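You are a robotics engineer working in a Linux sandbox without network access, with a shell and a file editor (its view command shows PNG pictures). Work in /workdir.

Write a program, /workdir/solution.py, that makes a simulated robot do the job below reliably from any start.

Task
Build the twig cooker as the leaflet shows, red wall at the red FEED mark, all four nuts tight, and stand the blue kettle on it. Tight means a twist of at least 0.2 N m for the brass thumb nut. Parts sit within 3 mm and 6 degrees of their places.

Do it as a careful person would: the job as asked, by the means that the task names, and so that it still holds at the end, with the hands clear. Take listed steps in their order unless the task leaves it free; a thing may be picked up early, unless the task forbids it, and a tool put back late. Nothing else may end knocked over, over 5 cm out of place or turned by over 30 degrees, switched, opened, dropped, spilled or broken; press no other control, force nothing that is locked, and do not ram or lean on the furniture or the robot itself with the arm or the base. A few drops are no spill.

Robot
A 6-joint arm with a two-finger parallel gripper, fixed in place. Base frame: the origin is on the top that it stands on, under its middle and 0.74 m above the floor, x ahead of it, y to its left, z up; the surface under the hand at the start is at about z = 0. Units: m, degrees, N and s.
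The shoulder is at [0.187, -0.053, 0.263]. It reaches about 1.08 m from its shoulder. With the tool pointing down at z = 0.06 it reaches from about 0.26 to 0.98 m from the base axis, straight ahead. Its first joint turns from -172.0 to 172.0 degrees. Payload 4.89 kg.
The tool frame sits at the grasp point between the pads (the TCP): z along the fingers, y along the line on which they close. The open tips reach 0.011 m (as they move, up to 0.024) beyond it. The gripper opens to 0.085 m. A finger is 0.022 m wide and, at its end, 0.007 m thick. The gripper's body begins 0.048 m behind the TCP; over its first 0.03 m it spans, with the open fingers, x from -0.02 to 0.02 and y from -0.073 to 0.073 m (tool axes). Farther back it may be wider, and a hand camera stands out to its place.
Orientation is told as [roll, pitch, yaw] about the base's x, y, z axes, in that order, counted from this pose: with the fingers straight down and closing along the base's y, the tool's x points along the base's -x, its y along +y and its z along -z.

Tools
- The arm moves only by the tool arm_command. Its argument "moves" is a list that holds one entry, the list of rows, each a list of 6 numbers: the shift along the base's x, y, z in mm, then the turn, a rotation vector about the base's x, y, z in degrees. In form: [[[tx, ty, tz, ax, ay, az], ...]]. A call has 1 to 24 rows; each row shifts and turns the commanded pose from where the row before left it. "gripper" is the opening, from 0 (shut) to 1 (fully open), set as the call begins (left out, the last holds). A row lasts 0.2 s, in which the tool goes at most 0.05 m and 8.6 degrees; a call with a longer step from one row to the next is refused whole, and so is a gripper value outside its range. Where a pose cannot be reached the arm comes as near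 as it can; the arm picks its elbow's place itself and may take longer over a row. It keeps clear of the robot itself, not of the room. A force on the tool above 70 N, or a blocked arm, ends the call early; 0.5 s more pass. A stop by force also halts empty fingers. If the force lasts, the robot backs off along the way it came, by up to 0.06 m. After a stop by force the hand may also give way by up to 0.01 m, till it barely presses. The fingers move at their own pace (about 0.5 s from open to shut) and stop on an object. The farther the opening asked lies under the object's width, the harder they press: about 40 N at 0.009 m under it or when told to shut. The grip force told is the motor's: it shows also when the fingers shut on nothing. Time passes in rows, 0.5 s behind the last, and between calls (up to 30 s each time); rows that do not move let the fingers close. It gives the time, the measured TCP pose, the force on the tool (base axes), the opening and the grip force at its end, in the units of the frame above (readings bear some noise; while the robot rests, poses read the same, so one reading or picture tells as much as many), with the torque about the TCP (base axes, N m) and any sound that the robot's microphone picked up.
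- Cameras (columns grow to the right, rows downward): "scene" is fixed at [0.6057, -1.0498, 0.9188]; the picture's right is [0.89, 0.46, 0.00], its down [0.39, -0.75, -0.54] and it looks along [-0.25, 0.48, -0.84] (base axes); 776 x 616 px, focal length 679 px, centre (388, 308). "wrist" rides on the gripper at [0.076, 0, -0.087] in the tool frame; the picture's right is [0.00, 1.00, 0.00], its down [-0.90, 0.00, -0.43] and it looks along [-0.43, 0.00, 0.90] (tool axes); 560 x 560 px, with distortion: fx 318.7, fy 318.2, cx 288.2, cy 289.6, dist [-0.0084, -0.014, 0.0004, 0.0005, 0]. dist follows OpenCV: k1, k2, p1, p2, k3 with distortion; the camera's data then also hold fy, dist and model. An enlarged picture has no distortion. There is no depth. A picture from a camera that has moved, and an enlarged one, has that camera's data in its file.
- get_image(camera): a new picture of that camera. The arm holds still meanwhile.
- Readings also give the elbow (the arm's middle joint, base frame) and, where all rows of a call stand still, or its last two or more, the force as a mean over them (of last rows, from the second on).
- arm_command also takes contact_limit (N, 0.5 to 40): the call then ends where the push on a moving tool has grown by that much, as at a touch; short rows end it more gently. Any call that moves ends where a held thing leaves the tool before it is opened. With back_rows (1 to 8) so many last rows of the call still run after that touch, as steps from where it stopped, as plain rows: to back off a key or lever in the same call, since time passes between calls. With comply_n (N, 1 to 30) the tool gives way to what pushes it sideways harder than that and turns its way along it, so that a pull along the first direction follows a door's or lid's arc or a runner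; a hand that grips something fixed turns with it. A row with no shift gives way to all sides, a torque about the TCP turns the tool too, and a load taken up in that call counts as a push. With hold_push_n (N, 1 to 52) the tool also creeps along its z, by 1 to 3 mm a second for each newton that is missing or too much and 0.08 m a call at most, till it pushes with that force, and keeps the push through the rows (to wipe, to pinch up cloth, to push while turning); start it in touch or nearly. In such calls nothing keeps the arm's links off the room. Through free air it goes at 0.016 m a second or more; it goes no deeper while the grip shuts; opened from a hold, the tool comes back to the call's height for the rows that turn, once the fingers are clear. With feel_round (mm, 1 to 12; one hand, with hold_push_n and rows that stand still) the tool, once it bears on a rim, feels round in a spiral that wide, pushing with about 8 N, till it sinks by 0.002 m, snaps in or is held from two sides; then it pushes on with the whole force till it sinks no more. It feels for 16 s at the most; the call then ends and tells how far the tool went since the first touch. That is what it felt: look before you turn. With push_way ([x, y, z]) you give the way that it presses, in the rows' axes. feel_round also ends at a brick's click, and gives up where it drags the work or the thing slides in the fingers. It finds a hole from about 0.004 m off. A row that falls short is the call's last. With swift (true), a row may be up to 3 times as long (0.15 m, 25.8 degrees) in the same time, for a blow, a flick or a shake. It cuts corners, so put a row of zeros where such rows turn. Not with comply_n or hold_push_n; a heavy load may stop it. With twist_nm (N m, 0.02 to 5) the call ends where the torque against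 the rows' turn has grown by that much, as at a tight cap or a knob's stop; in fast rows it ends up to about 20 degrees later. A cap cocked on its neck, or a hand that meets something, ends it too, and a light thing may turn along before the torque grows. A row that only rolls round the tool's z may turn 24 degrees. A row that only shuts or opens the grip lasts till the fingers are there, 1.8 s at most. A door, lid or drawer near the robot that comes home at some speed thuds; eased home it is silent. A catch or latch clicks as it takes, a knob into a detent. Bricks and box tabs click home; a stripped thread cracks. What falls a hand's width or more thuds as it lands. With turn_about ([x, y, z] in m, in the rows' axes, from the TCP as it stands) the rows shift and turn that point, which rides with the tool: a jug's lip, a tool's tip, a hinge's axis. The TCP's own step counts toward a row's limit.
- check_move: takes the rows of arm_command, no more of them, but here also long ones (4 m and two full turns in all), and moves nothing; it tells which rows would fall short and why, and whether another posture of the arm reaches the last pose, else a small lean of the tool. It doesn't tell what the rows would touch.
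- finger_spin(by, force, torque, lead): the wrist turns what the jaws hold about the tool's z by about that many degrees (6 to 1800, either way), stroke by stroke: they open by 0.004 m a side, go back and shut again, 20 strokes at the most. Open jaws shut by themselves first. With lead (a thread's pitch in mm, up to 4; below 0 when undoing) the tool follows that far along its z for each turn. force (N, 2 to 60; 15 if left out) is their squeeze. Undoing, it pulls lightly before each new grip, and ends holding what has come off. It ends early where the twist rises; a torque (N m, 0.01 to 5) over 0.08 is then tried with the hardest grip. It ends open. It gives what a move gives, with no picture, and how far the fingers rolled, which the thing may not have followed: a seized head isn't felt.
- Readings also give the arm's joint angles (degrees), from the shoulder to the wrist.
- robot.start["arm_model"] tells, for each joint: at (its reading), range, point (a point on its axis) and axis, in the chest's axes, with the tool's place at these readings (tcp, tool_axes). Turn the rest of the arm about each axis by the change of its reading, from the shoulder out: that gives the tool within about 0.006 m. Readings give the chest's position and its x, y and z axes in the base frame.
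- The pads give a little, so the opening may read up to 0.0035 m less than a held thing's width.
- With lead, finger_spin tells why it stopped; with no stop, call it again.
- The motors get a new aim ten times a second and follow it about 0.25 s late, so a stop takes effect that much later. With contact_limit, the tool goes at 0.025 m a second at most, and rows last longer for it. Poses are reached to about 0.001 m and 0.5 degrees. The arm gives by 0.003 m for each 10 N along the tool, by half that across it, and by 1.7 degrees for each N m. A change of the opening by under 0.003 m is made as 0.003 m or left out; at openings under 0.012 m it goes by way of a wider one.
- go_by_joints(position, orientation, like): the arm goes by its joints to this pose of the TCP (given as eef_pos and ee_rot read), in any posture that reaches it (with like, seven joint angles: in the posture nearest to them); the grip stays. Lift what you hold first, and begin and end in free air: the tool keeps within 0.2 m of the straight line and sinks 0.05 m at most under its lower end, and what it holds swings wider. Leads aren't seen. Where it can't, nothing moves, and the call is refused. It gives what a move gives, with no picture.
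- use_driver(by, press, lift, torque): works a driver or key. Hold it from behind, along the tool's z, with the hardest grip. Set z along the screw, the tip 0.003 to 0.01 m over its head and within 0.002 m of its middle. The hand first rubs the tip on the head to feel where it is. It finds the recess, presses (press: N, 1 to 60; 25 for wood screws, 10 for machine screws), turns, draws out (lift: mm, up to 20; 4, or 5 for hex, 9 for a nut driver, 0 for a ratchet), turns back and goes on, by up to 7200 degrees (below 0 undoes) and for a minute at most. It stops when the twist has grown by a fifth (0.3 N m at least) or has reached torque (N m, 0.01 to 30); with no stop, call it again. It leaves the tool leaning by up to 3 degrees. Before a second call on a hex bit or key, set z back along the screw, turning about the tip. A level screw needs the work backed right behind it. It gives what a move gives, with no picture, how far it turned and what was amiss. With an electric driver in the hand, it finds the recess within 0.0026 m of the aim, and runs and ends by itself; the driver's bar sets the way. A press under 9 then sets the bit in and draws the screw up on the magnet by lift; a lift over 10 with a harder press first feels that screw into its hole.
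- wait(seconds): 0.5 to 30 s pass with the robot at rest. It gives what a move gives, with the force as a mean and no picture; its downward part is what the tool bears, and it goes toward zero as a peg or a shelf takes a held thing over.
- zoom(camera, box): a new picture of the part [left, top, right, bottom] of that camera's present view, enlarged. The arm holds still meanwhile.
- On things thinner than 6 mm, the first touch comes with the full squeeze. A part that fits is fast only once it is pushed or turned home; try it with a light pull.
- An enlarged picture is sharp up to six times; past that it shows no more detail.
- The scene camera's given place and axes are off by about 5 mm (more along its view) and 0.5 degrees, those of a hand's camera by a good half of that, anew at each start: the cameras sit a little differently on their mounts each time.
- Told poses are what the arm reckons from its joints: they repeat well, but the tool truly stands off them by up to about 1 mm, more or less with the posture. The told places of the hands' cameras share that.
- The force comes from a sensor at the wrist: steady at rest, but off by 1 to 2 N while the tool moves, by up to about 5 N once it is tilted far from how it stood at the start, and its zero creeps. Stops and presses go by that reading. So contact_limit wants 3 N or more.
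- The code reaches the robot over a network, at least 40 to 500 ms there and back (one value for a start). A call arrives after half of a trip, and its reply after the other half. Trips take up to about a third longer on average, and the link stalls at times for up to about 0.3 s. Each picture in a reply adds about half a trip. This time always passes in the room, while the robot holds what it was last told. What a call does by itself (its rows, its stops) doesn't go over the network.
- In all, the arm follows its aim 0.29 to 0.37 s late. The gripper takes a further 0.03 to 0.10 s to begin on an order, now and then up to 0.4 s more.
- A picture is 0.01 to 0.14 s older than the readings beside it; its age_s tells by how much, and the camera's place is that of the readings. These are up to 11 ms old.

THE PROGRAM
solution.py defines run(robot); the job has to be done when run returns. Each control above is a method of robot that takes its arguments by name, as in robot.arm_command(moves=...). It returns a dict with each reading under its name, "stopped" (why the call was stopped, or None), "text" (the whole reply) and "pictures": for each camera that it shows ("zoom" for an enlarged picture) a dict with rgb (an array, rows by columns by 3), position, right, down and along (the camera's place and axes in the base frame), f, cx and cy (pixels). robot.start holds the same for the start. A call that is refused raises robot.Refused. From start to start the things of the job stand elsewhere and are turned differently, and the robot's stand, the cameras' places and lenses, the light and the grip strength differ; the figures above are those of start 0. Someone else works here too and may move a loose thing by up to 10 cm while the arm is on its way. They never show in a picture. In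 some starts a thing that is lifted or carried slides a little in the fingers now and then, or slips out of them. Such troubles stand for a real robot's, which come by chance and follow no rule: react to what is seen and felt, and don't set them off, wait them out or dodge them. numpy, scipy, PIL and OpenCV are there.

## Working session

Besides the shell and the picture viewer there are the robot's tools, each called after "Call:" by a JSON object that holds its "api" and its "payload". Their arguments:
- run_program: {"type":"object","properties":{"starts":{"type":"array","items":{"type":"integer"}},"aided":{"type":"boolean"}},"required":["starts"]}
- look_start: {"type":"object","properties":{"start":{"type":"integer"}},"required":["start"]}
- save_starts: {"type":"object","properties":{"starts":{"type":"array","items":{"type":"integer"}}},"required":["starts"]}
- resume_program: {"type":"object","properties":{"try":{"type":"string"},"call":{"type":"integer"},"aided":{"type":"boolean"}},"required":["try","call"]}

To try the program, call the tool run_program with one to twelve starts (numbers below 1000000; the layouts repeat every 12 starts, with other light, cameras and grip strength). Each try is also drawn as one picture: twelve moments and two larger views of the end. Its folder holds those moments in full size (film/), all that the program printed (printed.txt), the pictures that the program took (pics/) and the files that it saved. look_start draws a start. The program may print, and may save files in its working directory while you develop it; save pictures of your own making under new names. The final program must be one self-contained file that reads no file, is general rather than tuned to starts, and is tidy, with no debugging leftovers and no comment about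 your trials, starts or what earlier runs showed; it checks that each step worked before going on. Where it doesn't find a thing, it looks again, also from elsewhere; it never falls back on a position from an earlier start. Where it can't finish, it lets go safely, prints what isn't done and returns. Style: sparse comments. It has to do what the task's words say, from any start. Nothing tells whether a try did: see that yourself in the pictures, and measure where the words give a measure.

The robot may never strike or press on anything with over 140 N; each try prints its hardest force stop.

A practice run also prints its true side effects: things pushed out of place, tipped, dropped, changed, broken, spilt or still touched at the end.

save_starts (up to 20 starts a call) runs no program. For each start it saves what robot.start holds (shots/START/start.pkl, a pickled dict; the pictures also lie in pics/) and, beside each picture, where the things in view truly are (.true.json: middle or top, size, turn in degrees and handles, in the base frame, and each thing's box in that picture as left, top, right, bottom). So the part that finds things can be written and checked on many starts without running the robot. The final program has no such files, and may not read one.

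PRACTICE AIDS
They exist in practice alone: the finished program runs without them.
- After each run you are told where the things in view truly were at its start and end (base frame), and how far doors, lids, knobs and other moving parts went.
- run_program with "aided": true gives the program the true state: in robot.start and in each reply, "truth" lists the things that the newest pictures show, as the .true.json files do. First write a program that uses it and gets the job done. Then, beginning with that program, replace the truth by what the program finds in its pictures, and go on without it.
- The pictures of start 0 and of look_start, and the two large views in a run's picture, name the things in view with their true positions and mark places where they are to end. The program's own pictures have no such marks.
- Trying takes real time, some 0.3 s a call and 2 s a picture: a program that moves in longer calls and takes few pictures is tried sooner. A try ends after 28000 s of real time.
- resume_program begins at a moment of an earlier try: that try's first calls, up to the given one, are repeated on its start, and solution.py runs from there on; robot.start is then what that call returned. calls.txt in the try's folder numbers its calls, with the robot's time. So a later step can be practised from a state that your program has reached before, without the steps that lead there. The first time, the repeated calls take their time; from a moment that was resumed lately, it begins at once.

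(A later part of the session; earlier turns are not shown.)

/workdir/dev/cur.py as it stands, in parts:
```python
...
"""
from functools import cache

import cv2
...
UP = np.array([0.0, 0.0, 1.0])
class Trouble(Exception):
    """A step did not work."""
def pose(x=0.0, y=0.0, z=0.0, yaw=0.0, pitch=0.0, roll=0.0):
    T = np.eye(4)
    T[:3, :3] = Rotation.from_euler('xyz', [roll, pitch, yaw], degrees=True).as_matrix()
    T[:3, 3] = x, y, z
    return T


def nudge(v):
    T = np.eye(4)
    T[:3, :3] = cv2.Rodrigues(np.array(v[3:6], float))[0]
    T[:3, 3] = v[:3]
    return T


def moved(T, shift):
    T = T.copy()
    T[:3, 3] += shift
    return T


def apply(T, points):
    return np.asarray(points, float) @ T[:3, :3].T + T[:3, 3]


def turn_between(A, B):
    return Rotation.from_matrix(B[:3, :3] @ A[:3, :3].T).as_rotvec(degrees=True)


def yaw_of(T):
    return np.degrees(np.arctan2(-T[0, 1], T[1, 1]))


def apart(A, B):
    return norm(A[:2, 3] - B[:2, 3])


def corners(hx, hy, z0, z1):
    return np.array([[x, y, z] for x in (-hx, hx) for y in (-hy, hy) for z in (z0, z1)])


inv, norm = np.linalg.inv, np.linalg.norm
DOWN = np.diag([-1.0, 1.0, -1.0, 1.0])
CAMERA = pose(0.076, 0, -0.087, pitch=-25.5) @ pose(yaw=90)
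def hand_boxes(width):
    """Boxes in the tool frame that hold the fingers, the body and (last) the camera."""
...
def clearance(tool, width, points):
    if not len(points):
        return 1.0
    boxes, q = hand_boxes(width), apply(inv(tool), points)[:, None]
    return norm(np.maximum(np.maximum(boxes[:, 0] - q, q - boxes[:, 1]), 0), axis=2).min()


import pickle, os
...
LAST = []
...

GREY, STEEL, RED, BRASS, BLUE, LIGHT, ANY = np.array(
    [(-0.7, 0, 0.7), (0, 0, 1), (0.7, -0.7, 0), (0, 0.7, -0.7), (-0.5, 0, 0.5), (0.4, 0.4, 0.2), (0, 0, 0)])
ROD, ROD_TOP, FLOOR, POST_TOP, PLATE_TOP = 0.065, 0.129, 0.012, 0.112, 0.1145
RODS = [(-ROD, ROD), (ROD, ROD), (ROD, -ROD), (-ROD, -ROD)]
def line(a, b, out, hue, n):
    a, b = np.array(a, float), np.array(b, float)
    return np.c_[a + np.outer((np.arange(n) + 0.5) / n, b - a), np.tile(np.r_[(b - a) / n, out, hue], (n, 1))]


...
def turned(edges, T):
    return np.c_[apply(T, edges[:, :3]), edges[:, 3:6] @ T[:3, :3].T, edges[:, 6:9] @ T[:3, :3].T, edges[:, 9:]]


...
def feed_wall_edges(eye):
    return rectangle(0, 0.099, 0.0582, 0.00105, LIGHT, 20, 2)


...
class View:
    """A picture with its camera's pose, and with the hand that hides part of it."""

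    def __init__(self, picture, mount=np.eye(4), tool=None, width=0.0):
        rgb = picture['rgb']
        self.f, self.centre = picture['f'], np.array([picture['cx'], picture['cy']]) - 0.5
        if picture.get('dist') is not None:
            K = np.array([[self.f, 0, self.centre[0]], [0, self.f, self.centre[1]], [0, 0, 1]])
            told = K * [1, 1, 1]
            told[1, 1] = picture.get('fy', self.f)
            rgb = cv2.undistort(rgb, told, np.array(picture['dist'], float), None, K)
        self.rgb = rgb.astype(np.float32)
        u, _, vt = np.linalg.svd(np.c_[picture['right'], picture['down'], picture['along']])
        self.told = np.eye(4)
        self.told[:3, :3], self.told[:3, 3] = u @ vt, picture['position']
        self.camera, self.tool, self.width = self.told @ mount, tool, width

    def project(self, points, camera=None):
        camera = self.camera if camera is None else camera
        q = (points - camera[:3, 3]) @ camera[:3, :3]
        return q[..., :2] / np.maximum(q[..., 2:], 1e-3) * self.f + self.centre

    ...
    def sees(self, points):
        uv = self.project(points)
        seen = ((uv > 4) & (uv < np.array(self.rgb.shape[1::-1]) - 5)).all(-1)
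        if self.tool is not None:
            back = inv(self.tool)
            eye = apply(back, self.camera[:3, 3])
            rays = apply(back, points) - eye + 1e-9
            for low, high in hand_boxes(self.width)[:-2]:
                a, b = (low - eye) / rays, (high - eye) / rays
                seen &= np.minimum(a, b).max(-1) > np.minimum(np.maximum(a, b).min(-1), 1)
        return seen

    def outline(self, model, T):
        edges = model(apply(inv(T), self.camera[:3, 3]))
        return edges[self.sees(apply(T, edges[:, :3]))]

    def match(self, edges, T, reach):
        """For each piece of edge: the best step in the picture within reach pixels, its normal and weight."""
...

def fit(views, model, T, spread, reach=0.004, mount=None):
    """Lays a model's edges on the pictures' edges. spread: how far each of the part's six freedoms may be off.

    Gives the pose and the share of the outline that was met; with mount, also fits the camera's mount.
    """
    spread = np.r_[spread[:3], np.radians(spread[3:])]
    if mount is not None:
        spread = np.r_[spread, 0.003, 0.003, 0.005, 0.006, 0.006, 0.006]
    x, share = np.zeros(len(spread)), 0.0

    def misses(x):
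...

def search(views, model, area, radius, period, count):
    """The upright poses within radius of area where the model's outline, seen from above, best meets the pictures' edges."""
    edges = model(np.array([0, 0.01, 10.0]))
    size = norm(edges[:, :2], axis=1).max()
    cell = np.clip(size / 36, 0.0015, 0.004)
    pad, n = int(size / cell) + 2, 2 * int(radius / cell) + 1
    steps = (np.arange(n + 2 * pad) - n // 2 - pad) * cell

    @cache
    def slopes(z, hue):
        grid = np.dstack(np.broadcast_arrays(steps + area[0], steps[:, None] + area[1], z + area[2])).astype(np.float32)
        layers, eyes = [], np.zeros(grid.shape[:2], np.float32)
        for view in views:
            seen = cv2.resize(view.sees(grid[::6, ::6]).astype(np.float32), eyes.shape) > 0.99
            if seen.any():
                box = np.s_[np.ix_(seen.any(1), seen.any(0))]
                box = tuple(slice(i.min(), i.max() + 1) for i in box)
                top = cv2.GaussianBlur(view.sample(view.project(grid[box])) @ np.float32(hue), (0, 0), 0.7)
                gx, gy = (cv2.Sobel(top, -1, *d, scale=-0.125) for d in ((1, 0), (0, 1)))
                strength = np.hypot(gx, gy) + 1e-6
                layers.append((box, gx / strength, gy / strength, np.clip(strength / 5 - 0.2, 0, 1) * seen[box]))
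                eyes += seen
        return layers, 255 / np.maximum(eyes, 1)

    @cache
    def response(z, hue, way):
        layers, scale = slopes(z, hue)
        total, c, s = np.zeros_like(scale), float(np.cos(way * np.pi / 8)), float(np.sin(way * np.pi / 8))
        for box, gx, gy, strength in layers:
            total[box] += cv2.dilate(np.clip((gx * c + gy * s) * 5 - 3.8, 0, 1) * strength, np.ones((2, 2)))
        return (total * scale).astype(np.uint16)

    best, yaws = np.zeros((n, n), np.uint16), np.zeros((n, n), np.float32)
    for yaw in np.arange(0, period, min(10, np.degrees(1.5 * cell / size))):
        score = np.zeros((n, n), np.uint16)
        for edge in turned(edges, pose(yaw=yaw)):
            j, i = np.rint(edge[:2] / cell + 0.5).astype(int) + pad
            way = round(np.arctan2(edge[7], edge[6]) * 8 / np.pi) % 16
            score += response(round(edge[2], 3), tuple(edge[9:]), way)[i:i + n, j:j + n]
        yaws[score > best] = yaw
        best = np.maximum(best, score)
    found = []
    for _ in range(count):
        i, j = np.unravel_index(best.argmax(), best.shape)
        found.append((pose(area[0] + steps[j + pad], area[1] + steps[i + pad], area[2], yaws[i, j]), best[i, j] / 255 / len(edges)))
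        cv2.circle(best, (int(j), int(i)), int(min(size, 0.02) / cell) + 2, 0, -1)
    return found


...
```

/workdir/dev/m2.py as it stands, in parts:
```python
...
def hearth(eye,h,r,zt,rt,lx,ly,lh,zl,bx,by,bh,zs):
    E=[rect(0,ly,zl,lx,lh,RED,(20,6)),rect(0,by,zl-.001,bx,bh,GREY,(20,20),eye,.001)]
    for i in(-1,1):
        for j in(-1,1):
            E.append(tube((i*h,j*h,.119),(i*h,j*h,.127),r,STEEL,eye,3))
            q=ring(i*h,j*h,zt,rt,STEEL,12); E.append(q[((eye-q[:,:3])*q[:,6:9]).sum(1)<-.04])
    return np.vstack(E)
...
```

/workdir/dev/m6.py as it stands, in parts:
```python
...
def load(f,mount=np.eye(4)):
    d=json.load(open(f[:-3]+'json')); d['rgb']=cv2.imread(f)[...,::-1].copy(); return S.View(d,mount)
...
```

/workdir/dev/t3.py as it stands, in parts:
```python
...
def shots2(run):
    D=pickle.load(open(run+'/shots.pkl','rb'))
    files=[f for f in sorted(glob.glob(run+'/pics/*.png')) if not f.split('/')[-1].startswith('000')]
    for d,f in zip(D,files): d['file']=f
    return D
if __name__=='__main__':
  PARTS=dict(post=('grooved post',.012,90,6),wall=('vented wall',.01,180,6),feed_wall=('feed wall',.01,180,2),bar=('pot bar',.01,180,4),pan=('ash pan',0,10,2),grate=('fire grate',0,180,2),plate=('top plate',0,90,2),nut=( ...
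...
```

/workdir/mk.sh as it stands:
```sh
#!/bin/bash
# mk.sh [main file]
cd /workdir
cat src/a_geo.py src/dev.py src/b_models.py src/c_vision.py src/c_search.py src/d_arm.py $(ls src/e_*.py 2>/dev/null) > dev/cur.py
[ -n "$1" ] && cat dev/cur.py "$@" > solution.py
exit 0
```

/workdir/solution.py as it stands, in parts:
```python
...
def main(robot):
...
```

View /workdir/v/a.png

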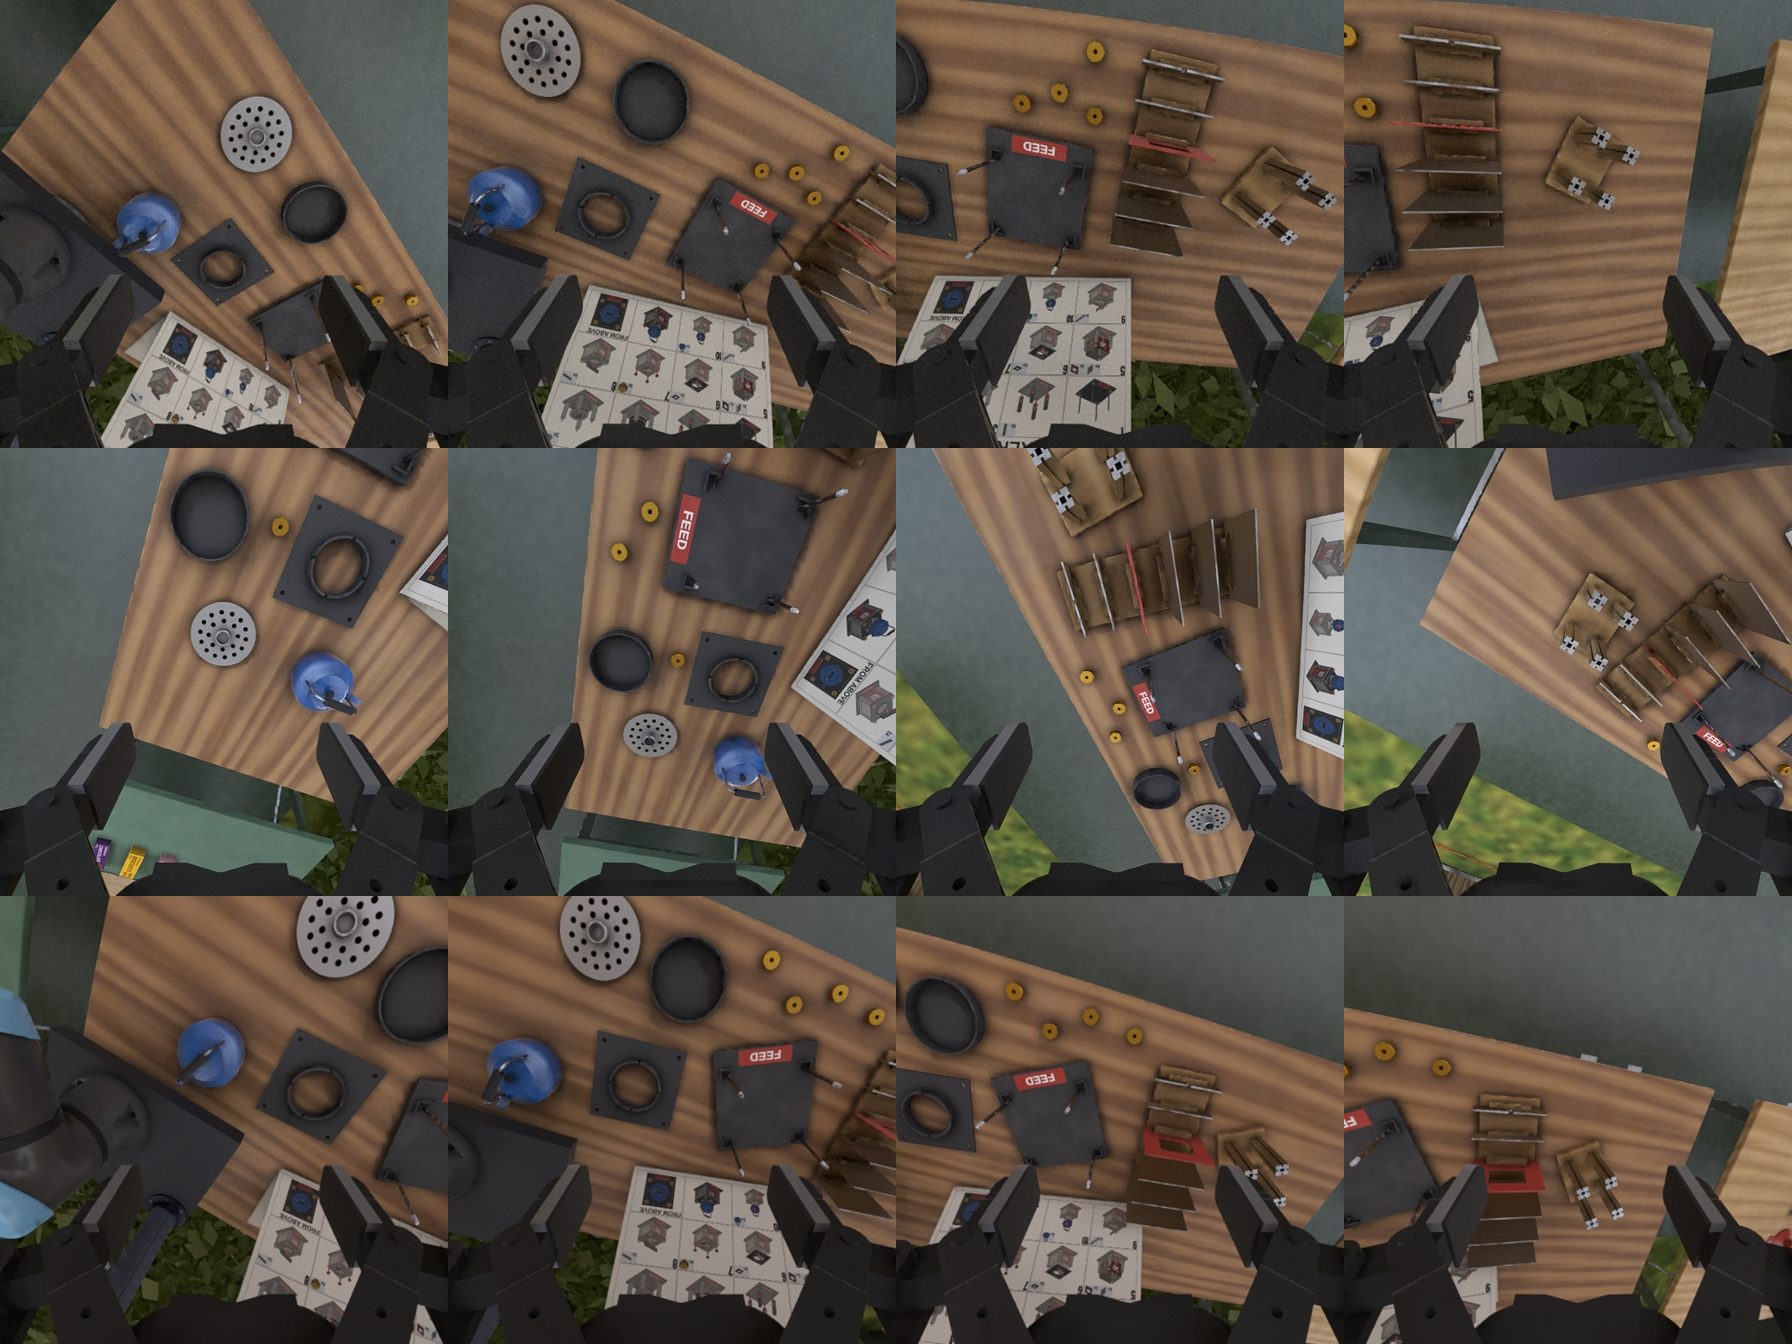

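```bash
cd /workdir; python - <<'E'
import re
def sub(p,a,b):
    s=open(p).read(); assert a in s,(p,a); open(p,'w').write(s.replace(a,b))
# geometry
sub('src/a_geo.py','from functools import cache\n','import copy\nfrom dataclasses import dataclass\nfrom functools import cache\n')
sub('src/a_geo.py','''def corners(hx, hy, z0, z1):
    return np.array([[x, y, z] for x in (-hx, hx) for y in (-hy, hy) for z in (z0, z1)])
''','''def block(hx, hy, z0, z1, x=0.0, y=0.0):
    return np.array([[(x - hx, y - hy, z0), (x + hx, y + hy, z1)]])


def filled(boxes, pitch=0.012):
    """Points that fill the boxes."""
    grids = [np.meshgrid(*(np.linspace(a, b, int((b - a) / pitch) + 2) for a, b in zip(*box))) for box in boxes]
    return np.vstack([np.reshape(grid, (3, -1)).T for grid in grids])
''')
sub('src/a_geo.py','''    if not len(points):
        return 1.0
    boxes, q = hand_boxes(width), apply(inv(tool), points)[:, None]
    return norm(np.maximum(np.maximum(boxes[:, 0] - q, q - boxes[:, 1]), 0), axis=2).min()
''','''    boxes, q = hand_boxes(width), apply(inv(tool), points)
    q = q[norm(q, axis=1) < 0.2, None]
    return np.maximum(boxes[:, 0] - q, q - boxes[:, 1]).max(2).min(initial=1.0)
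''')
sub('src/b_models.py','''GREY, STEEL, RED, BRASS, BLUE, LIGHT, ANY = np.array(
    [(-0.7, 0, 0.7), (0, 0, 1), (0.7, -0.7, 0), (0, 0.7, -0.7), (-0.5, 0, 0.5), (0.4, 0.4, 0.2), (0, 0, 0)])''','''GREY, STEEL, RED, LIT_RED, BRASS, BLUE, LIGHT, ANY = np.array(
    [(-0.7, 0, 0.7), (0, 0, 1), (0.7, -0.7, 0), (0.8, -0.6, -0.1), (0, 0.7, -0.7), (-0.5, 0, 0.5), (0.4, 0.4, 0.2), (0, 0, 0)])''')
sub('src/b_models.py','0.00105, LIGHT, 20, 2)','0.00105, LIT_RED, 20, 2)')
# vision
sub('src/c_vision.py','''    """A picture with its camera's pose, and with the hand that hides part of it."""

    def __init__(self, picture, mount=np.eye(4), tool=None, width=0.0):''','''    """A picture with its camera's pose, and with the things that hide part of it."""

    def __init__(self, picture, mount=np.eye(4)):''')
sub('src/c_vision.py','''        self.camera, self.tool, self.width = self.told @ mount, tool, width
''','''        self.camera, self.blinds = self.told @ mount, []

    def past(self, T, boxes):
        view = copy.copy(self)
        view.blinds = self.blinds + [(inv(T), boxes)]
        return view
''')
sub('src/c_vision.py','''        if self.tool is not None:
            back = inv(self.tool)
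            eye''','''        for back, boxes in self.blinds:
            eye''')
sub('src/c_vision.py','in hand_boxes(self.width)[:-2]:','in boxes:')
sub('src/c_vision.py','''def fit(views, model, T, spread, reach=0.004, mount=None):
    """Lays a model's edges on the pictures' edges. spread: how far each of the part's six freedoms may be off.
''','''def fit(views, model, T, spread, reach=0.004, mount=None):
    """Lays a model's edges on the pictures' edges. spread: how far each of the pose's six freedoms may be off.
''')
# search over a rectangle and a list of yaws
sub('src/c_search.py','''def search(views, model, area, radius, period, count):
    """The upright poses within radius of area where the model's outline, seen from above, best meets the pictures' edges."""''','''def search(views, model, area, half, period, count):
    """The upright poses where the model's outline, seen from above, best meets the pictures' edges.

    They lie within half (x, y) of the pose area, and their yaws span period degrees.
    """''')
sub('src/c_search.py','''    pad, n = int(size / cell) + 2, 2 * int(radius / cell) + 1
    steps = (np.arange(n + 2 * pad) - n // 2 - pad) * cell
''','''    pad, (nx, ny) = int(size / cell) + 2, (2 * int(h / cell) + 1 for h in half)
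    xs, ys = ((np.arange(n + 2 * pad) - n // 2 - pad) * cell for n in (nx, ny))
''')
sub('src/c_search.py','''np.dstack(np.broadcast_arrays(steps + area[0], steps[:, None] + area[1], z + area[2])).astype(np.float32)''','''apply(area, np.dstack(np.broadcast_arrays(xs, ys[:, None], z)))''')
sub('src/c_search.py','''eyes.shape) > 0.99''','''eyes.shape[::-1]) > 0.99''')
sub('src/c_search.py','''                box = np.s_[np.ix_(seen.any(1), seen.any(0))]
                box = tuple(slice(i.min(), i.max() + 1) for i in box)
''','''                box = tuple(slice(i.min(), i.max() + 1) for i in np.nonzero(seen))
''')
sub('src/c_search.py','''    best, yaws = np.zeros((n, n), np.uint16), np.zeros((n, n), np.float32)
    for yaw in np.arange(0, period, min(10, np.degrees(1.5 * cell / size))):
        score = np.zeros((n, n), np.uint16)''','''    best, yaws = np.zeros((ny, nx), np.uint16), np.zeros((ny, nx), np.float32)
    for yaw in np.arange(-period / 2, period / 2, min(10, np.degrees(1.5 * cell / size))):
        score = np.zeros((ny, nx), np.uint16)''')
sub('src/c_search.py','[i:i + n, j:j + n]','[i:i + ny, j:j + nx]')
sub('src/c_search.py','''        found.append((pose(area[0] + steps[j + pad], area[1] + steps[i + pad], area[2], yaws[i, j]), best[i, j] / 255 / len(edges)))''','''        found.append((area @ pose(xs[j + pad], ys[i + pad], 0, yaws[i, j]), best[i, j] / 255 / len(edges)))''')
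E
cat > src/d_arm.py <<'E'
def posture(T):
    """First joint, distance from shoulder to wrist, and last joint for a tool pose."""
    wrist = T[:3, 3] - 0.242 * T[:3, 2] - (0.06, 0, 0.263)
    first = np.arctan2(wrist[1], wrist[0]) - np.arcsin(min(1, 0.134 / norm(wrist[:2])))
    side = np.array([-np.sin(first), np.cos(first), 0])
    out = np.cross(T[:3, 2], side)
    out /= norm(out)
    last = np.arctan2(T[:3, 1] @ out, -T[:3, 0] @ out)
    return np.degrees(first), norm(wrist - 0.1 * out - 0.134 * side), np.degrees(last)


def in_reach(T):
    _, stretch, last = posture(T)
    wrist = T[:3, 3] - 0.242 * T[:3, 2]
    return 0.17 < stretch < 0.808 and abs(last) < 160 and norm(wrist[:2] - (0.06, 0)) > 0.255


def to_polar(T):
    """Distance, bearing and height of the tool, its yaw counted the way that the last joint turns, and its lean."""
    axis = np.cross(-UP, T[:3, 2])
    lean = axis / (norm(axis) + 1e-12) * np.arccos(np.clip(-T[2, 2], -1, 1))
    yaw = yaw_of(inv(nudge(np.r_[0, 0, 0, lean])) @ T)
    first, _, last = posture(T)
    yaw += 360 * round((first - last - yaw) / 360)
    return np.r_[norm(T[:2, 3]), np.arctan2(T[1, 3], T[0, 3]), T[2, 3], yaw, apply(pose(yaw=-yaw), lean)]


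def from_polar(c):
    return pose(c[0] * np.cos(c[1]), c[0] * np.sin(c[1]), c[2], c[3]) @ nudge(np.r_[0, 0, 0, c[4:]]) @ DOWN


class Arm:
    def __init__(self, robot):
        self.robot, self.mount = robot, np.eye(4)
        self.note(robot.start)

    def note(self, reply):
        roll, pitch, yaw = reply['ee_rot']
        self.at = pose(*reply['eef_pos'], yaw, pitch, roll) @ DOWN
        self.force, self.width = np.array(reply['wrist_force']), reply['grip_width']
        self.reply = reply
        return reply.get('stopped')

    def send(self, rows, **options):
        for i in range(0, len(rows), 24):
            stopped = self.note(self.robot.arm_command(moves=[np.array(rows[i:i + 24], float).tolist()], **options))
            log('send', len(rows[i:i + 24]), options, self.at[:3, 3], 'F', self.force, 'M', self.reply['torque'], 'w', self.width, 'stop', stopped)  # DEV
            if stopped:
                return stopped
        return None

    def rows_to(self, T, pace):
        a, b = to_polar(self.at), to_polar(T)
        d = b - a
        way, turn = norm([d[0], d[1] * max(a[0], b[0]), d[2]]), abs(d[3]) + np.degrees(norm(d[4:]))
        n = int(max(way / pace, turn / 7.5)) + 1
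        steps = np.r_[0.5, np.ones(n), 0.5] if n > 2 else np.ones(n)
        path = [self.at] + [from_polar(a + d * t) for t in np.cumsum(steps) / steps.sum()]
        return [np.r_[(B - A)[:3, 3] * 1000, turn_between(A, B)] for A, B in zip(path, path[1:])]

    def can_go(self, T):
        rows = np.array(self.rows_to(T, 0.04))
        rows = [part.sum(0).tolist() for part in np.array_split(rows, min(len(rows), 24))]
        return 'fall short' not in self.robot.check_move(moves=[rows])['text']

    def go(self, T, pace=0.035, **options):
        for _ in range(4):
            stopped = self.send(self.rows_to(T, pace), **options)
            if stopped:
                break
            if norm(self.at[:3, 3] - T[:3, 3]) < 0.005 and norm(turn_between(self.at, T)) < 2:
                return
        raise Trouble(f'the arm did not get to {T[:3, 3].round(3)}: {stopped}')

    def travel(self, T, height, **options):
        """Up to height, across and down."""
        start, end = (moved(A, UP * max(0, height - A[2, 3])) for A in (self.at, T))
        if start[2, 3] > self.at[2, 3] + 0.003:
            self.go(start)
        self.go(end, **options)
        if end[2, 3] > T[2, 3] + 0.001:
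            self.go(T)

    def shift(self, way, step, **options):
        n = int(np.ceil(norm(way) / step - 1e-6)) or 1
        return self.send([np.r_[np.array(way) * 1000 / n, 0, 0, 0]] * n, **options)

    def line_up(self, T, point, within):
        """Brings a point that rides with the tool to its place, from above, so that the joints' play is taken up."""
        for tries in range(8):
            off, turn = apply(T, point) - apply(self.at, point), turn_between(self.at, T)
            if tries and norm(off[:2]) < within and norm(turn) < 0.35 and abs(off[2]) < 0.002:
                break
            turn *= norm(turn) > 0.2
            off -= np.cross(np.radians(turn), self.at[:3, :3] @ point)
            gain = 1 if tries < 2 else 0.7
            self.send([np.r_[off * gain * 1000 + UP * 6, turn * gain]] + [(0, 0, -2, 0, 0, 0)] * 3)
        log('lined up', tries, off * 1000, turn)  # DEV

    def grip(self, width):
        self.send([np.zeros(6)] * 2, gripper=float(np.clip(width / 0.085, 0, 1)))

    def look(self, points=None):
        """A picture from the hand, enlarged round the points."""
        box = [0, 0, 560, 560]
        if points is not None:
            q = apply(inv(self.at @ CAMERA), points)
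            uv = np.clip(q[:, :2] / np.maximum(q[:, 2:], 0.01) * 319 + 289, 0, 560)
            half = np.clip(np.ptp(uv, axis=0).max() / 2 + 14, 60, 280)
            middle = np.clip((uv.min(0) + uv.max(0)) / 2, half, 560 - half)
            box = [int(v) for v in np.r_[middle - half, middle + half]]
        if box[2] - box[0] > 500:
            picture = self.robot.get_image(camera='wrist')['pictures']['wrist']
        else:
            picture = self.robot.zoom(camera='wrist', box=box)['pictures']['zoom']
        keep(picture, self)  # DEV
        return View(picture, self.mount).past(self.at, hand_boxes(self.width)[:-2])

    def sight(self, point, distance, last=None, tip=0):
        """The handiest tool pose from which the camera sees the point from that far, the last joint near last."""
        last = posture(self.at)[2] if last is None else last
        bearing, options = np.degrees(np.arctan2(point[1], point[0] - 0.06)), []
        for lean in (0, 15, -15, 30, -30, 45):
            for turn in range(-150, 151, 15):
                T = pose(*point, bearing, -lean) @ pose(yaw=-15 - turn, pitch=-tip) @ DOWN
                T = T @ pose(pitch=-14) @ pose(z=-distance) @ pose(pitch=14) @ pose(*-CAMERA[:3, 3])
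                if in_reach(T):
                    options.append((abs(lean) / 15 + abs(posture(T)[2] - last) / 50, T))
        return min(options, key=lambda option: option[0])[1] if options else None


E
cat > src/dev.py <<'E'
import pickle, os, base64
np.set_printoptions(precision=4, suppress=True, linewidth=200, legacy='1.25')
SHOTS = []
CALLS = [0, 0.0]
LOG = []


def log(*a):
    LOG.append(f'[{CALLS[0]} {CALLS[1]:.0f}s] ' + ' '.join(str(x) for x in a))


def show(T):
    return f'({T[0,3]*1000:.2f} {T[1,3]*1000:.2f} {T[2,3]*1000:.2f} | ' + ' '.join(f'{v:.2f}' for v in Rotation.from_matrix(T[:3, :3]).as_euler('xyz', degrees=True)) + ')'


def keep(picture, arm):
    d = {k: v for k, v in picture.items() if k != 'rgb'}
    SHOTS.append(dict(picture=d, mount=arm.mount, tool=arm.at, width=arm.width, call=CALLS[0], fits=[], jpg=cv2.imencode('.jpg', picture['rgb'], [cv2.IMWRITE_JPEG_QUALITY, 96, cv2.IMWRITE_JPEG_SAMPLING_FACTOR, 0x111111])[1]))


def tag(name, T, share=None, note=''):
    log('fit', name, show(T), share if share is None else round(share, 2), 'shot', len(SHOTS) - 1, note)
    if SHOTS:
        SHOTS[-1]['fits'].append((name, T, share))


class Counted:
    def __init__(self, robot):
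        self._r = robot
        self.start, self.Refused = robot.start, robot.Refused

    def __getattr__(self, name):
        def call(**k):
            CALLS[0] += 1
            r = getattr(self._r, name)(**k)
            CALLS[1] = r.get('time_s', CALLS[1])
            extra = [l for l in r['text'].split('\n') if l.split(':')[0] not in KNOWN]
            if extra and name not in ('zoom', 'get_image', 'check_move'):
                log('   >>', name, ' | '.join(extra)[:600])
            return r
        return call


KNOWN = {'time_s', 'eef_pos', 'ee_rot', 'wrist_force', 'torque', 'grip_width', 'gripper_force', 'joint angles', 'elbow', 'chest position', 'chest axes', "joints allow a turn about the tool's z of"}
STATES = {}


def checkpoint(job, k):
    log('CHECKPOINT', k)
    STATES[k] = pickle.dumps(dict(call=CALLS[0], mount=job.arm.mount, hearth=job.hearth, loose=[(p.name, T) for p, T in job.loose], built=[(p.name, T) for p, T in job.built]))


def dump():
    pickle.dump(SHOTS, open('shots.pkl', 'wb'))
    pickle.dump(STATES, open('states.pkl', 'wb'))
    open('log.txt', 'w').write('\n'.join(LOG) + '\n')


E
cat > src/e_parts.py <<'E'
@dataclass(eq=False)
class Part:
    name: str
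    count: int
    edges: object       # outline where it waits
    held: object        # outline in the fingers and in its place
    rest: float         # height of its underside where it waits
    period: float       # turn that leaves it looking the same
    boxes: np.ndarray
    width: float        # between the pads
    grasps: list

    def points(self, T):
        return apply(T, filled(self.boxes))


def grasps(spots, z, depth, leans=(0, 10, -10, 20, -20)):
    """Tool poses in a part's frame with the point (x, y, z) that deep between the pads; spots hold x, y and yaw."""
    return [pose(x, y, z, yaw, -lean) @ DOWN @ pose(z=depth - 0.024) for x, y, yaw in spots for lean in leans]


def across(step, x=0.0):
    return [(x, 0, yaw) for yaw in range(0, 360, step)]


def along_rim(radius, bearings):
    return [(radius * np.cos(np.radians(a)), radius * np.sin(np.radians(a)), a + side) for a in bearings for side in (90, -90)]


POST = Part('post', 4, post_edges, held_post_edges, 0.012, 90, block(0.01, 0.01, 0, 0.1), 0.02,
            grasps(across(90), 0.085, 0.016, (0, 8, -8, 16, -16, 22, 28, 34, 40)))
PAN = Part('ash pan', 1, pan_edges, pan_edges, 0, 10, block(0.055, 0.055, 0, 0.024), 0.003,
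           grasps(along_rim(0.056, range(0, 360, 15)), 0.016, 0.009, (0, 12, -12)))
GRATE = Part('grate', 1, grate_edges, grate_edges, 0, 180, np.r_[block(0.055, 0.055, 0, 0.009), block(0.014, 0.014, 0.009, 0.027)],
             0.028, grasps(across(15), 0.02, 0.007))
WALL = Part('vented wall', 3, wall_edges, wall_edges, 0.01, 180, block(0.058, 0.001, 0, 0.099), 0.002,
            grasps(across(180), 0.085, 0.014))
FEED_WALL = Part('feed wall', 1, feed_wall_edges, feed_wall_edges, 0.01, 180, WALL.boxes, 0.002, WALL.grasps)
PLATE = Part('top plate', 1, plate_edges, plate_edges, 0, 90, np.r_[block(0.078, 0.078, 0, 0.003), block(0.044, 0.044, 0.003, 0.019)],
             0.004, grasps(along_rim(0.0438, range(45, 360, 90)), 0.012, 0.007, (0, 10, -10)))
NUT = Part('nut', 4, nut_edges, nut_edges, 0, 10, block(0.012, 0.012, 0, 0.018), 0.025, grasps(across(15), 0.012, 0.007, (0,)))
LOW_BAR = Part('bar with its notch up', 1, bar_edges, bar_edges, 0.01, 180, block(0.06, 0.0015, 0, 0.024), 0.003,
               grasps(across(180), 0.018, 0.006, (0, 10, -10)))
TOP_BAR = Part('bar with its notch down', 1, bar_edges, bar_edges, 0.01, 180, LOW_BAR.boxes, 0.003,
               grasps([(-0.021, 0, 180), (0.021, 0, 0)], 0.018, 0.006, (0, 10, -10)))
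KETTLE = Part('kettle', 1, kettle_edges, kettle_edges, 0, 360,
              np.r_[block(0.05, 0.05, 0, 0.06), block(0.045, 0.007, 0.06, 0.119), block(0.012, 0.007, 0.03, 0.062, 0.062)],
              0.014, grasps(across(180), 0.112, 0.016, (0, 10, -10, 20, -20, 30, -30)))
PARTS = [POST, PAN, GRATE, FEED_WALL, WALL, PLATE, NUT, LOW_BAR, TOP_BAR, KETTLE]

HEARTH_BOXES = np.vstack([block(0.088, 0.099, 0, FLOOR, y=-0.011)] + [block(0.003, 0.003, FLOOR, ROD_TOP, x, y) for x, y in RODS])
STAND = block(0.05, 0.215, 0.068, 0.102, 0.102)


E
cat > src/e_z_job.py <<'E'
ON_TABLE = (0.005, 0.005, 0.0005, 0.01, 0.01, 3)


class Job:
    def __init__(self, robot):
        self.robot, self.arm = robot, Arm(robot)
        self.hearth = None
        self.loose, self.built = [], []  # parts with their poses: in the base frame, and in the hearth's
        self.part = self.hold = None     # what the fingers hold, and its pose in the tool frame

    # Finding things

    def find_hearth(self):
        arm = self.arm
        scene = View(self.robot.start['pictures']['scene'])
        H = search([scene], base_edges, np.eye(4), (1, 1), 360, 1)[0][0]
        side, views = np.sign(posture(arm.at)[2]) or 1, []
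        for last, distance, tip in ((0, 0.42, 0), (100, 0.3, 0), (100, 0.27, 20), (0, 0.25, 0), (-100, 0.27, 20), (-100, 0.33, -15)):
            arm.travel(arm.sight(H[:3, 3] + UP * 0.04, distance, last * side, tip), 0 if views else 0.38)
            views.append(arm.look(apply(H, filled(HEARTH_BOXES * 1.2, 1))))
            if len(views) == 1:
                H = search(views, base_edges, H, (0.1, 0.1), 360, 1)[0][0]
        self.hearth, share, arm.mount = fit(views, hearth_edges, H, (0.01, 0.01, 0.001, 0.05, 0.05, 3), 0.008, np.eye(4))
        tag('hearth', self.hearth, share, show(arm.mount))  # DEV

    def spot(self, views, part, area, half, period, count):
        """The best places of a part in these pictures, each with how well it fits there."""
        area, found = pose(*area[:2, 3], part.rest, yaw_of(area)), []
        for T, score in search(views, part.edges, area, half, period, count + 3):
            T, share = fit(views, part.edges, T, ON_TABLE, 0.006)
            found.append((share + score / 2, share, T))
        kept = []
        for _, share, T in sorted(found, key=lambda f: -f[0]):
            log('spot', part.name, show(T), round(share, 2), round(_, 2))  # DEV
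            if share > 0.65 and all(apart(T, other) > 0.022 for other in kept):
                kept.append(T)
        return kept[:count]

    def survey(self):
        arm, views = self.arm, []
        for x in (0.38, 0.15, -0.15, -0.38):
            arm.travel(arm.sight(apply(self.hearth, (x, -0.07, 0)), 0.47), 0.3)
            views.append(arm.look())
        for part in (POST, PAN, GRATE, PLATE, NUT, KETTLE, FEED_WALL):
            self.loose += [(part, T) for T in self.spot(views, part, self.hearth, (0.6, 0.45), part.period, part.count)]
        rack = self.loose[-1][1]
        self.loose += [(WALL, T) for T in self.spot(views, WALL, rack, (0.008, 0.3), 8, 3)]
        bars = sorted(self.spot(views, LOW_BAR, rack, (0.008, 0.3), 8, 2), key=lambda T: apart(T, rack))
        self.loose += [(TOP_BAR, bars[0]), (LOW_BAR, bars[1])]

    def has(self, part):
        return any(p is part for p, _ in self.built)

    def refit_hearth(self, view):
        if self.has(WALL):
            view = view.past(self.hearth, block(0.078, 0.078, FLOOR + 0.001, POST_TOP + 0.003))
        if self.part:
            view = view.past(self.arm.at @ self.hold, self.part.boxes)
        H, share = fit([view], base_edges if self.has(NUT) else hearth_edges, self.hearth, (0.001, 0.001, 0.0002, 0.01, 0.01, 0.2), 0.003)
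        tag('hearth', H, share, show(inv(self.hearth) @ H))  # DEV
        return H, share

    def refit_hold(self, view):
        part, hold = self.part, self.hold

        def in_tool(eye):
            return turned(part.held(apply(inv(hold), eye)), hold)

        T, share = fit([view], in_tool, self.arm.at, (0.002, 0.0005, 0.002, 1, 2, 0.3))
        tag(part.held.__name__, T @ hold, share, 'in hand ' + show(inv(self.arm.at) @ T))  # DEV
        return inv(self.arm.at) @ T @ hold, share

    # Taking and carrying

    def cooker(self):
        return np.vstack([apply(self.hearth, filled(HEARTH_BOXES))] + [p.points(self.hearth @ T) for p, T in self.built])

    def plan(self, part, P, places):
        """The grasp, and the one of the equal places, that the arm reaches with most room and least lean."""
        cooker, opening = self.cooker(), part.width + 0.016
        around = np.vstack([cooker, filled(STAND)] + [p.points(T) for p, T in self.loose if T is not P])
        options = []
        for G in part.grasps:
            take = P @ G
            if not (in_reach(take) and in_reach(moved(take, UP * 0.14))):
                continue
            cost = (1 + G[2, 2]) * 60 + max(0, 0.012 - clearance(take, opening, around)) * 2000 + abs(posture(take)[2]) / 200
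            for place in places:
                put = self.hearth @ place @ G
                if in_reach(put) and in_reach(moved(put, UP * 0.14)):
                    behind = max(0, -put[:3, 2] @ self.hearth[:3, 1] - 0.3)
                    tight = max(0, 0.008 - clearance(put, opening, cooker)) * 2000
                    options.append((cost + tight + behind * 30 + abs(posture(put)[2]) / (50 if part is NUT else 200), G, place))
        if not options:
            raise Trouble(f'the {part.name} is out of reach')
        cost, G, place = min(options, key=lambda option: option[0])
        log('plan', part.name, round(cost, 2), show(G), show(place), posture(P @ G), posture(self.hearth @ place @ G), clearance(P @ G, opening, around), clearance(self.hearth @ place @ G, opening, cooker))  # DEV
        return G, place

    def safe_height(self, T):
        """The height of the tool, turned like T, at which hand and load pass over everything."""
        points = filled(hand_boxes(self.arm.width), 1)
        if self.part:
            points = np.vstack([points, self.part.points(self.hold)])
        return (0.17 if self.has(LOW_BAR) else 0.155) - min((points @ A[2, :3]).min() for A in (T, self.arm.at))

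    def take(self, part, places):
        arm = self.arm
        i = min((i for i, (p, _) in enumerate(self.loose) if p is part), key=lambda i: norm(self.loose[i][1][:2, 3]))
        P = self.loose[i][1]
        G, place = self.plan(part, P, places)
        height = self.safe_height(P @ G)
        arm.travel(moved(P @ G, UP * (height - (P @ G)[2, 3])), height, gripper=(part.width + 0.016) / 0.085)
        P, share = fit([arm.look(part.points(P))], part.edges, P, ON_TABLE, 0.006)
        tag(part.edges.__name__, P, share)  # DEV
        arm.go(moved(P @ G, UP * 0.035))
        if arm.shift((P @ G - arm.at)[:3, 3], 0.005, contact_limit=6):
            raise Trouble(f'the fingers met something on the way to the {part.name}')
        P, share = fit([arm.look(part.points(P))], part.edges, P, (0.002, 0.002, 0.0005, 0.01, 0.01, 1), 0.003)
        tag(part.edges.__name__, P, share)  # DEV
        arm.grip(0)
        del self.loose[i]
        self.part, self.hold = part, inv(G)
        log('hold vs nominal', show(inv(arm.at) @ P @ G))  # DEV
        points = part.points(P)
        under = points[abs(points[:, 1]) < STAND[0, 1, 1] + 0.01, 0].min(initial=1) - STAND[0, 1, 0] - 0.012
        if under < 0:
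            arm.shift(UP * 0.004, 0.002)
            arm.shift((-under, 0, 0), 0.005)
        arm.shift(UP * 0.03, 0.005)
        self.refit_hold(arm.look(part.points(arm.at @ self.hold)))  # DEV
        return place

    # Placing

    def tool_for(self, place, above):
        return moved(self.hearth @ place @ inv(self.hold), UP * above)

    def above(self, place):
        return (self.arm.at @ self.hold - self.hearth @ place)[2, 3]

    def aim(self, place, entry, within):
        arm, part = self.arm, self.part
        T = self.tool_for(place, entry + 0.02)
        arm.travel(T, self.safe_height(T))
        view = arm.look()
        self.refit_hearth(view)
        hold, share = self.refit_hold(arm.look(np.vstack([part.points(arm.at @ self.hold), part.points(moved(arm.at @ self.hold, -UP * 0.025))])))
        if part is POST:
            self.hold = hold
        arm.line_up(self.tool_for(place, entry + 0.005), self.hold[:3, 3], within)
        self.refit_hold(arm.look(part.points(arm.at @ self.hold)))  # DEV

    def lower(self, place, entry):
        arm = self.arm
        stopped = arm.shift(-UP * (0.005 + min(entry, 0.008)), 0.0008, contact_limit=4)
        log('bottom', show(inv(self.hearth) @ arm.at @ self.hold))  # DEV
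        if stopped and self.above(place) > max(entry - 0.004, 0.003):
            arm.send([np.zeros(6)] * 3, hold_push_n=6, feel_round=3, push_way=[0, 0, -1])
            log('bottom', show(inv(self.hearth) @ arm.at @ self.hold))  # DEV
        if self.above(place) > 0.008:
            arm.shift(-UP * (self.above(place) - 0.004), 0.004, contact_limit=8)
        arm.shift(-UP * (self.above(place) + 0.012), 0.001, contact_limit=6)
        log('bottom', show(inv(self.hearth) @ arm.at @ self.hold))  # DEV

    def let_go(self, place):
        arm, part = self.arm, self.part
        arm.grip(part.width + 0.016)
        self.part = None
        arm.go(moved(arm.at, UP * max(0.06, self.safe_height(arm.at) - arm.at[2, 3])))
        T, share = fit([arm.look(part.points(self.hearth @ place))], part.edges, self.hearth @ place, (0.002, 0.002, 0.002, 0.01, 0.01, 3))
        tag(part.edges.__name__, T, share, 'placed ' + show(inv(self.hearth) @ T))  # DEV
        self.built.append((part, place))

    def install(self, part, x, y, z, yaw, entry, within):
        place = self.take(part, [pose(x, y, z, yaw + turn) for turn in np.arange(0, 360, max(part.period, 30))])
        self.aim(place, entry, within)
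        if part is NUT:
            self.screw(place)
        else:
            self.lower(place, entry)
        self.let_go(place)

    def screw(self, place):
        arm = self.arm
        arm.shift(-UP * 0.02, 0.0008, contact_limit=4)
        log('bottom', show(inv(self.hearth) @ arm.at @ self.hold))  # DEV
        for _ in range(5):
            arm.note(self.robot.finger_spin(by=1080, lead=1, torque=0.35))
            log('bottom', show(inv(self.hearth) @ arm.at @ self.hold), arm.reply['stopped'], arm.width, arm.force)  # DEV
            arm.look(NUT.points(self.hearth @ place))  # DEV
            if 'twist' in arm.reply['text']:
                break


STEPS = ([(POST, x, y, FLOOR, 0, ROD_TOP - FLOOR, 0.0003) for x, y in RODS]
         + [(PAN, 0, 0, FLOOR, 0, 0, 0.0005), (GRATE, 0, 0, FLOOR + 0.018, 0, 0.007, 0.0004)]
         + [(WALL, x, y, FLOOR, yaw, 0.1, 0.0003) for x, y, yaw in ((0, ROD, 0), (-ROD, 0, 90), (ROD, 0, 90))]
         + [(FEED_WALL, 0, -ROD, FLOOR, 0, 0.1, 0.0003), (PLATE, 0, 0, POST_TOP, 0, ROD_TOP - POST_TOP, 0.0003)]
         + [(NUT, x, y, PLATE_TOP, 0, ROD_TOP - PLATE_TOP, 0.0003) for x, y in RODS]
         + [(LOW_BAR, 0, 0, 0.123, 0, 0.008, 0.0003), (TOP_BAR, 0, 0, 0.123, 90, 0.024, 0.0003), (KETTLE, 0, 0, 0.147, 0, 0, 0.0005)])


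E
cat > dev/main.py <<'E'
def run(robot):
    import traceback
    robot = Counted(robot)
    try:
        job = Job(robot)
        first = 0
        if RESUME:
            first, s = RESUME[0], pickle.loads(base64.b64decode(RESUME[1]))
            by = {p.name: p for p in PARTS}
            CALLS[0], job.arm.mount, job.hearth = s['call'], s['mount'], s['hearth']
            job.loose, job.built = ([(by[n], T) for n, T in s[k]] for k in ('loose', 'built'))
        else:
            job.find_hearth()
            job.survey()
        for k in range(first, LAST):
            checkpoint(job, k)
            job.install(*STEPS[k])
        checkpoint(job, LAST)
    except Exception:
        log(traceback.format_exc())
        print(traceback.format_exc()[-300:])
    finally:
        dump()
E
cat > mk.py <<'E'
"""mk.py LAST [RUN K]: development build"""
import sys,glob,pickle,base64
src=''.join(open(f).read() for f in ['src/a_geo.py','src/dev.py','src/b_models.py','src/c_vision.py','src/c_search.py','src/d_arm.py']+sorted(glob.glob('src/e_*.py')))
open('dev/cur.py','w').write(src)
if len(sys.argv)>1:
    res=None
    if len(sys.argv)>2:
        run=glob.glob(f'runs/{sys.argv[2]}*')[0]; k=int(sys.argv[3]); b=pickle.load(open(run+'/states.pkl','rb'))[k]
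        res=(k,base64.b64encode(b).decode()); print(run,'call',pickle.loads(b)['call'])
    open('solution.py','w').write(src+f'RESUME, LAST = {res!r}, {sys.argv[1]}\n'+open('dev/main.py').read())
E
rm mk.sh; python mk.py 11
cat > dev/ov.py <<'E'
import sys,glob,pickle,importlib.util,numpy as np,cv2
def lib(path='/workdir/dev/cur.py'):
    sp=importlib.util.spec_from_file_location('s',path); m=importlib.util.module_from_spec(sp); sys.modules['s']=m; sp.loader.exec_module(m); return m
def folder(run):
    return (glob.glob(f'/workdir/runs/{run}') or glob.glob(f'/workdir/runs/{run}*'))[0]
def shots(run):
    run=folder(run)
    D=pickle.load(open(run+'/shots.pkl','rb'))
    if 'jpg' not in D[0]:
        for d,f in zip(D,[f for f in sorted(glob.glob(run+'/pics/*.png')) if not f.split('/')[-1].startswith('000')]): d['file']=f
    return D
def view(S,d,mount=None):
    rgb=cv2.imdecode(d['jpg'],1) if 'jpg' in d else cv2.imread(d['file'])[...,::-1].copy()
    return S.View(dict(d['picture'],rgb=rgb),d['mount'] if mount is None else mount).past(d['tool'],S.hand_boxes(d['width'])[:-2])
def draw(S,v,fits,gain=1.3,sc=1,text=''):
    im=cv2.resize(np.clip(v.rgb*gain,0,255).astype(np.uint8),None,fx=sc,fy=sc,interpolation=cv2.INTER_CUBIC)
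    for model,T in fits:
        E=v.outline(model,T)
        if not len(E): continue
        E=S.turned(E,T)
        for a,b in zip(v.project(E[:,:3]-E[:,3:6]*.2),v.project(E[:,:3]+E[:,3:6]*.2)):
            cv2.line(im,tuple(map(int,(a+.5)*sc*16-8)),tuple(map(int,(b+.5)*sc*16-8)),(0,255,0),1,cv2.LINE_AA,4)
    cv2.putText(im,text,(4,16),0,.5,(255,255,0),1,cv2.LINE_AA)
    return im[...,::-1]
def sheet(ims,out='/workdir/v/a.png',cols=3):
    h=max(i.shape[0] for i in ims); w=max(i.shape[1] for i in ims)
    ims=[np.pad(i,((0,h-i.shape[0]),(0,w-i.shape[1]),(0,0))) for i in ims]
    cols=min(cols,len(ims))
    while len(ims)%cols: ims.append(ims[0]*0)
    cv2.imwrite(out,np.vstack([np.hstack(ims[i:i+cols]) for i in range(0,len(ims),cols)]))
if __name__=='__main__':
    S=lib(); ims=[]; args=[a for a in sys.argv[1:] if a!='-n']; n=sum(a.isdigit() and not a.startswith('0') or a=='0' for a in args[1:])
    for k in args:
        if '_' in k or (len(k)==3 and k[0]=='0'): D=shots(k); continue
        d=D[int(k)]; v=view(S,d)
        f=[(getattr(S,m if m.endswith('_edges') else m+'_edges'),T) for m,T,_ in d['fits'] if hasattr(S,m+'_edges') or hasattr(S,m)]
        ims.append(draw(S,v,[] if '-n' in sys.argv else f,text=k+' '+' '.join(f'{m} {s if s is None else round(s,2)}' for m,_,s in d['fits']),sc=1 if n<=6 else .75))
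    sheet(ims,cols=3 if len(ims)<=6 else 4)
E
cat > dev/t4.py <<'E'
import sys,json,time; sys.path.insert(0,'dev')
from ov import *
S=lib()
class R:
    start=dict(ee_rot=(0,0,0),eef_pos=(.4,0,.3),wrist_force=(0,0,0),grip_width=.085)
for s in (0,1,2,3,4,5,7,8,9,10,11):
    D=shots(f'008_start{s}'); V=[view(S,d,D[-1]['mount']) for d in D[6:]]
    job=S.Job(R); job.hearth=D[-1]['fits'][0][1]
    job.arm.travel=lambda *a:0; it=iter(V); job.arm.look=lambda:next(it)
    t=time.time(); job.survey(); t=time.time()-t
    tr=json.load(open(f'shots/{s}/pics/000_scene.true.json'))['things']
    print(s,f'{t:.1f}s',' '.join(f"{p.name.split()[-1]}:{min(np.linalg.norm((T@S.pose(.0105*(p is S.KETTLE)))[:2,3]-q['centre'][:2]) for q in tr if q['name'].split()[-1] in p.name)*1000:.0f}" for p,T in job.loose))
    t=time.time(); S.LOG.clear()
    for part,x,y,z,yaw,*_ in S.STEPS:
        i=min((i for i,(p,_) in enumerate(job.loose) if p is part),key=lambda i:np.linalg.norm(job.loose[i][1][:2,3]))
        try:
            G,place=job.plan(part,job.loose[i][1],[S.pose(x,y,z,yaw+turn) for turn in np.arange(0,360,max(part.period,30))])
        except S.Trouble as e: print(e); place=S.pose(x,y,z,yaw)
        del job.loose[i]; job.built.append((part,place))
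    import re
    print('   ',f'{time.time()-t:.1f}s',' '.join(re.match(r'.*plan \D*?(\w+) ([\d.]+) ',l).expand(r'\1:\2') for l in S.LOG))
E
python dev/t4.py
```

```text
0 6.0s post:0 post:1 post:1 post:1 pan:2 grate:2 plate:1 nut:83 nut:76 nut:132 nut:1 kettle:1 wall:1 wall:1 wall:1 wall:1 down:1 up:2
    5.0s post:2.94 post:5.1 post:7.64 post:14.85 pan:7.45 grate:0.18 wall:0.07 wall:0.45 wall:0.46 wall:0.19 plate:0.27 nut:3.67 nut:2.95 nut:3.23 nut:2.89 up:7.58 down:7.87 kettle:3.89
1 5.9s post:2 post:2 post:2 post:2 pan:3 grate:3 plate:3 nut:101 nut:48 nut:3 nut:163 kettle:3 wall:2 wall:2 wall:2 wall:2 down:3 up:3
    5.1s post:1.16 post:2.96 post:5.05 post:8.06 pan:7.57 grate:0.26 wall:0.11 wall:0.36 wall:0.35 wall:0.22 plate:0.21 nut:3.41 nut:2.98 nut:3.6 nut:2.89 up:7.61 down:7.77 kettle:1.2
2 5.4s post:1 post:1 post:1 post:2 pan:1 grate:1 plate:1 nut:72 nut:1 nut:191 nut:154 kettle:1 wall:2 wall:3 wall:3 wall:2 down:0 up:0
    5.3s post:0.86 post:0.72 post:0.91 post:0.59 pan:7.57 grate:0.21 wall:0.69 wall:0.56 wall:0.63 wall:0.73 plate:0.13 nut:3.03 nut:3.73 nut:3.07 nut:3.27 up:8.11 down:7.97 kettle:0.79
3 5.8s post:1 post:0 post:1 post:0 pan:0 grate:1 plate:2 nut:2 nut:91 nut:150 nut:325 kettle:1 wall:1 wall:1 wall:1 wall:1 down:1 up:0
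    5.4s post:1.43 post:0.69 post:0.95 post:0.62 pan:7.59 grate:0.22 wall:1.35 wall:0.47 wall:0.56 wall:0.62 plate:0.08 nut:2.98 nut:4.31 nut:2.92 nut:3.4 up:8.01 down:7.92 kettle:0.8Traceback (most recent call last):
  File "/workdir/dev/t4.py", line 10, in <module>
    t=time.time(); job.survey(); t=time.time()-t
                   ~~~~~~~~~~^^
  File "/workdir/dev/cur.py", line 654, in survey
    self.loose += [(TOP_BAR, bars[0]), (LOW_BAR, bars[1])]
                             ~~~~^^^
IndexError: list index out of range
```

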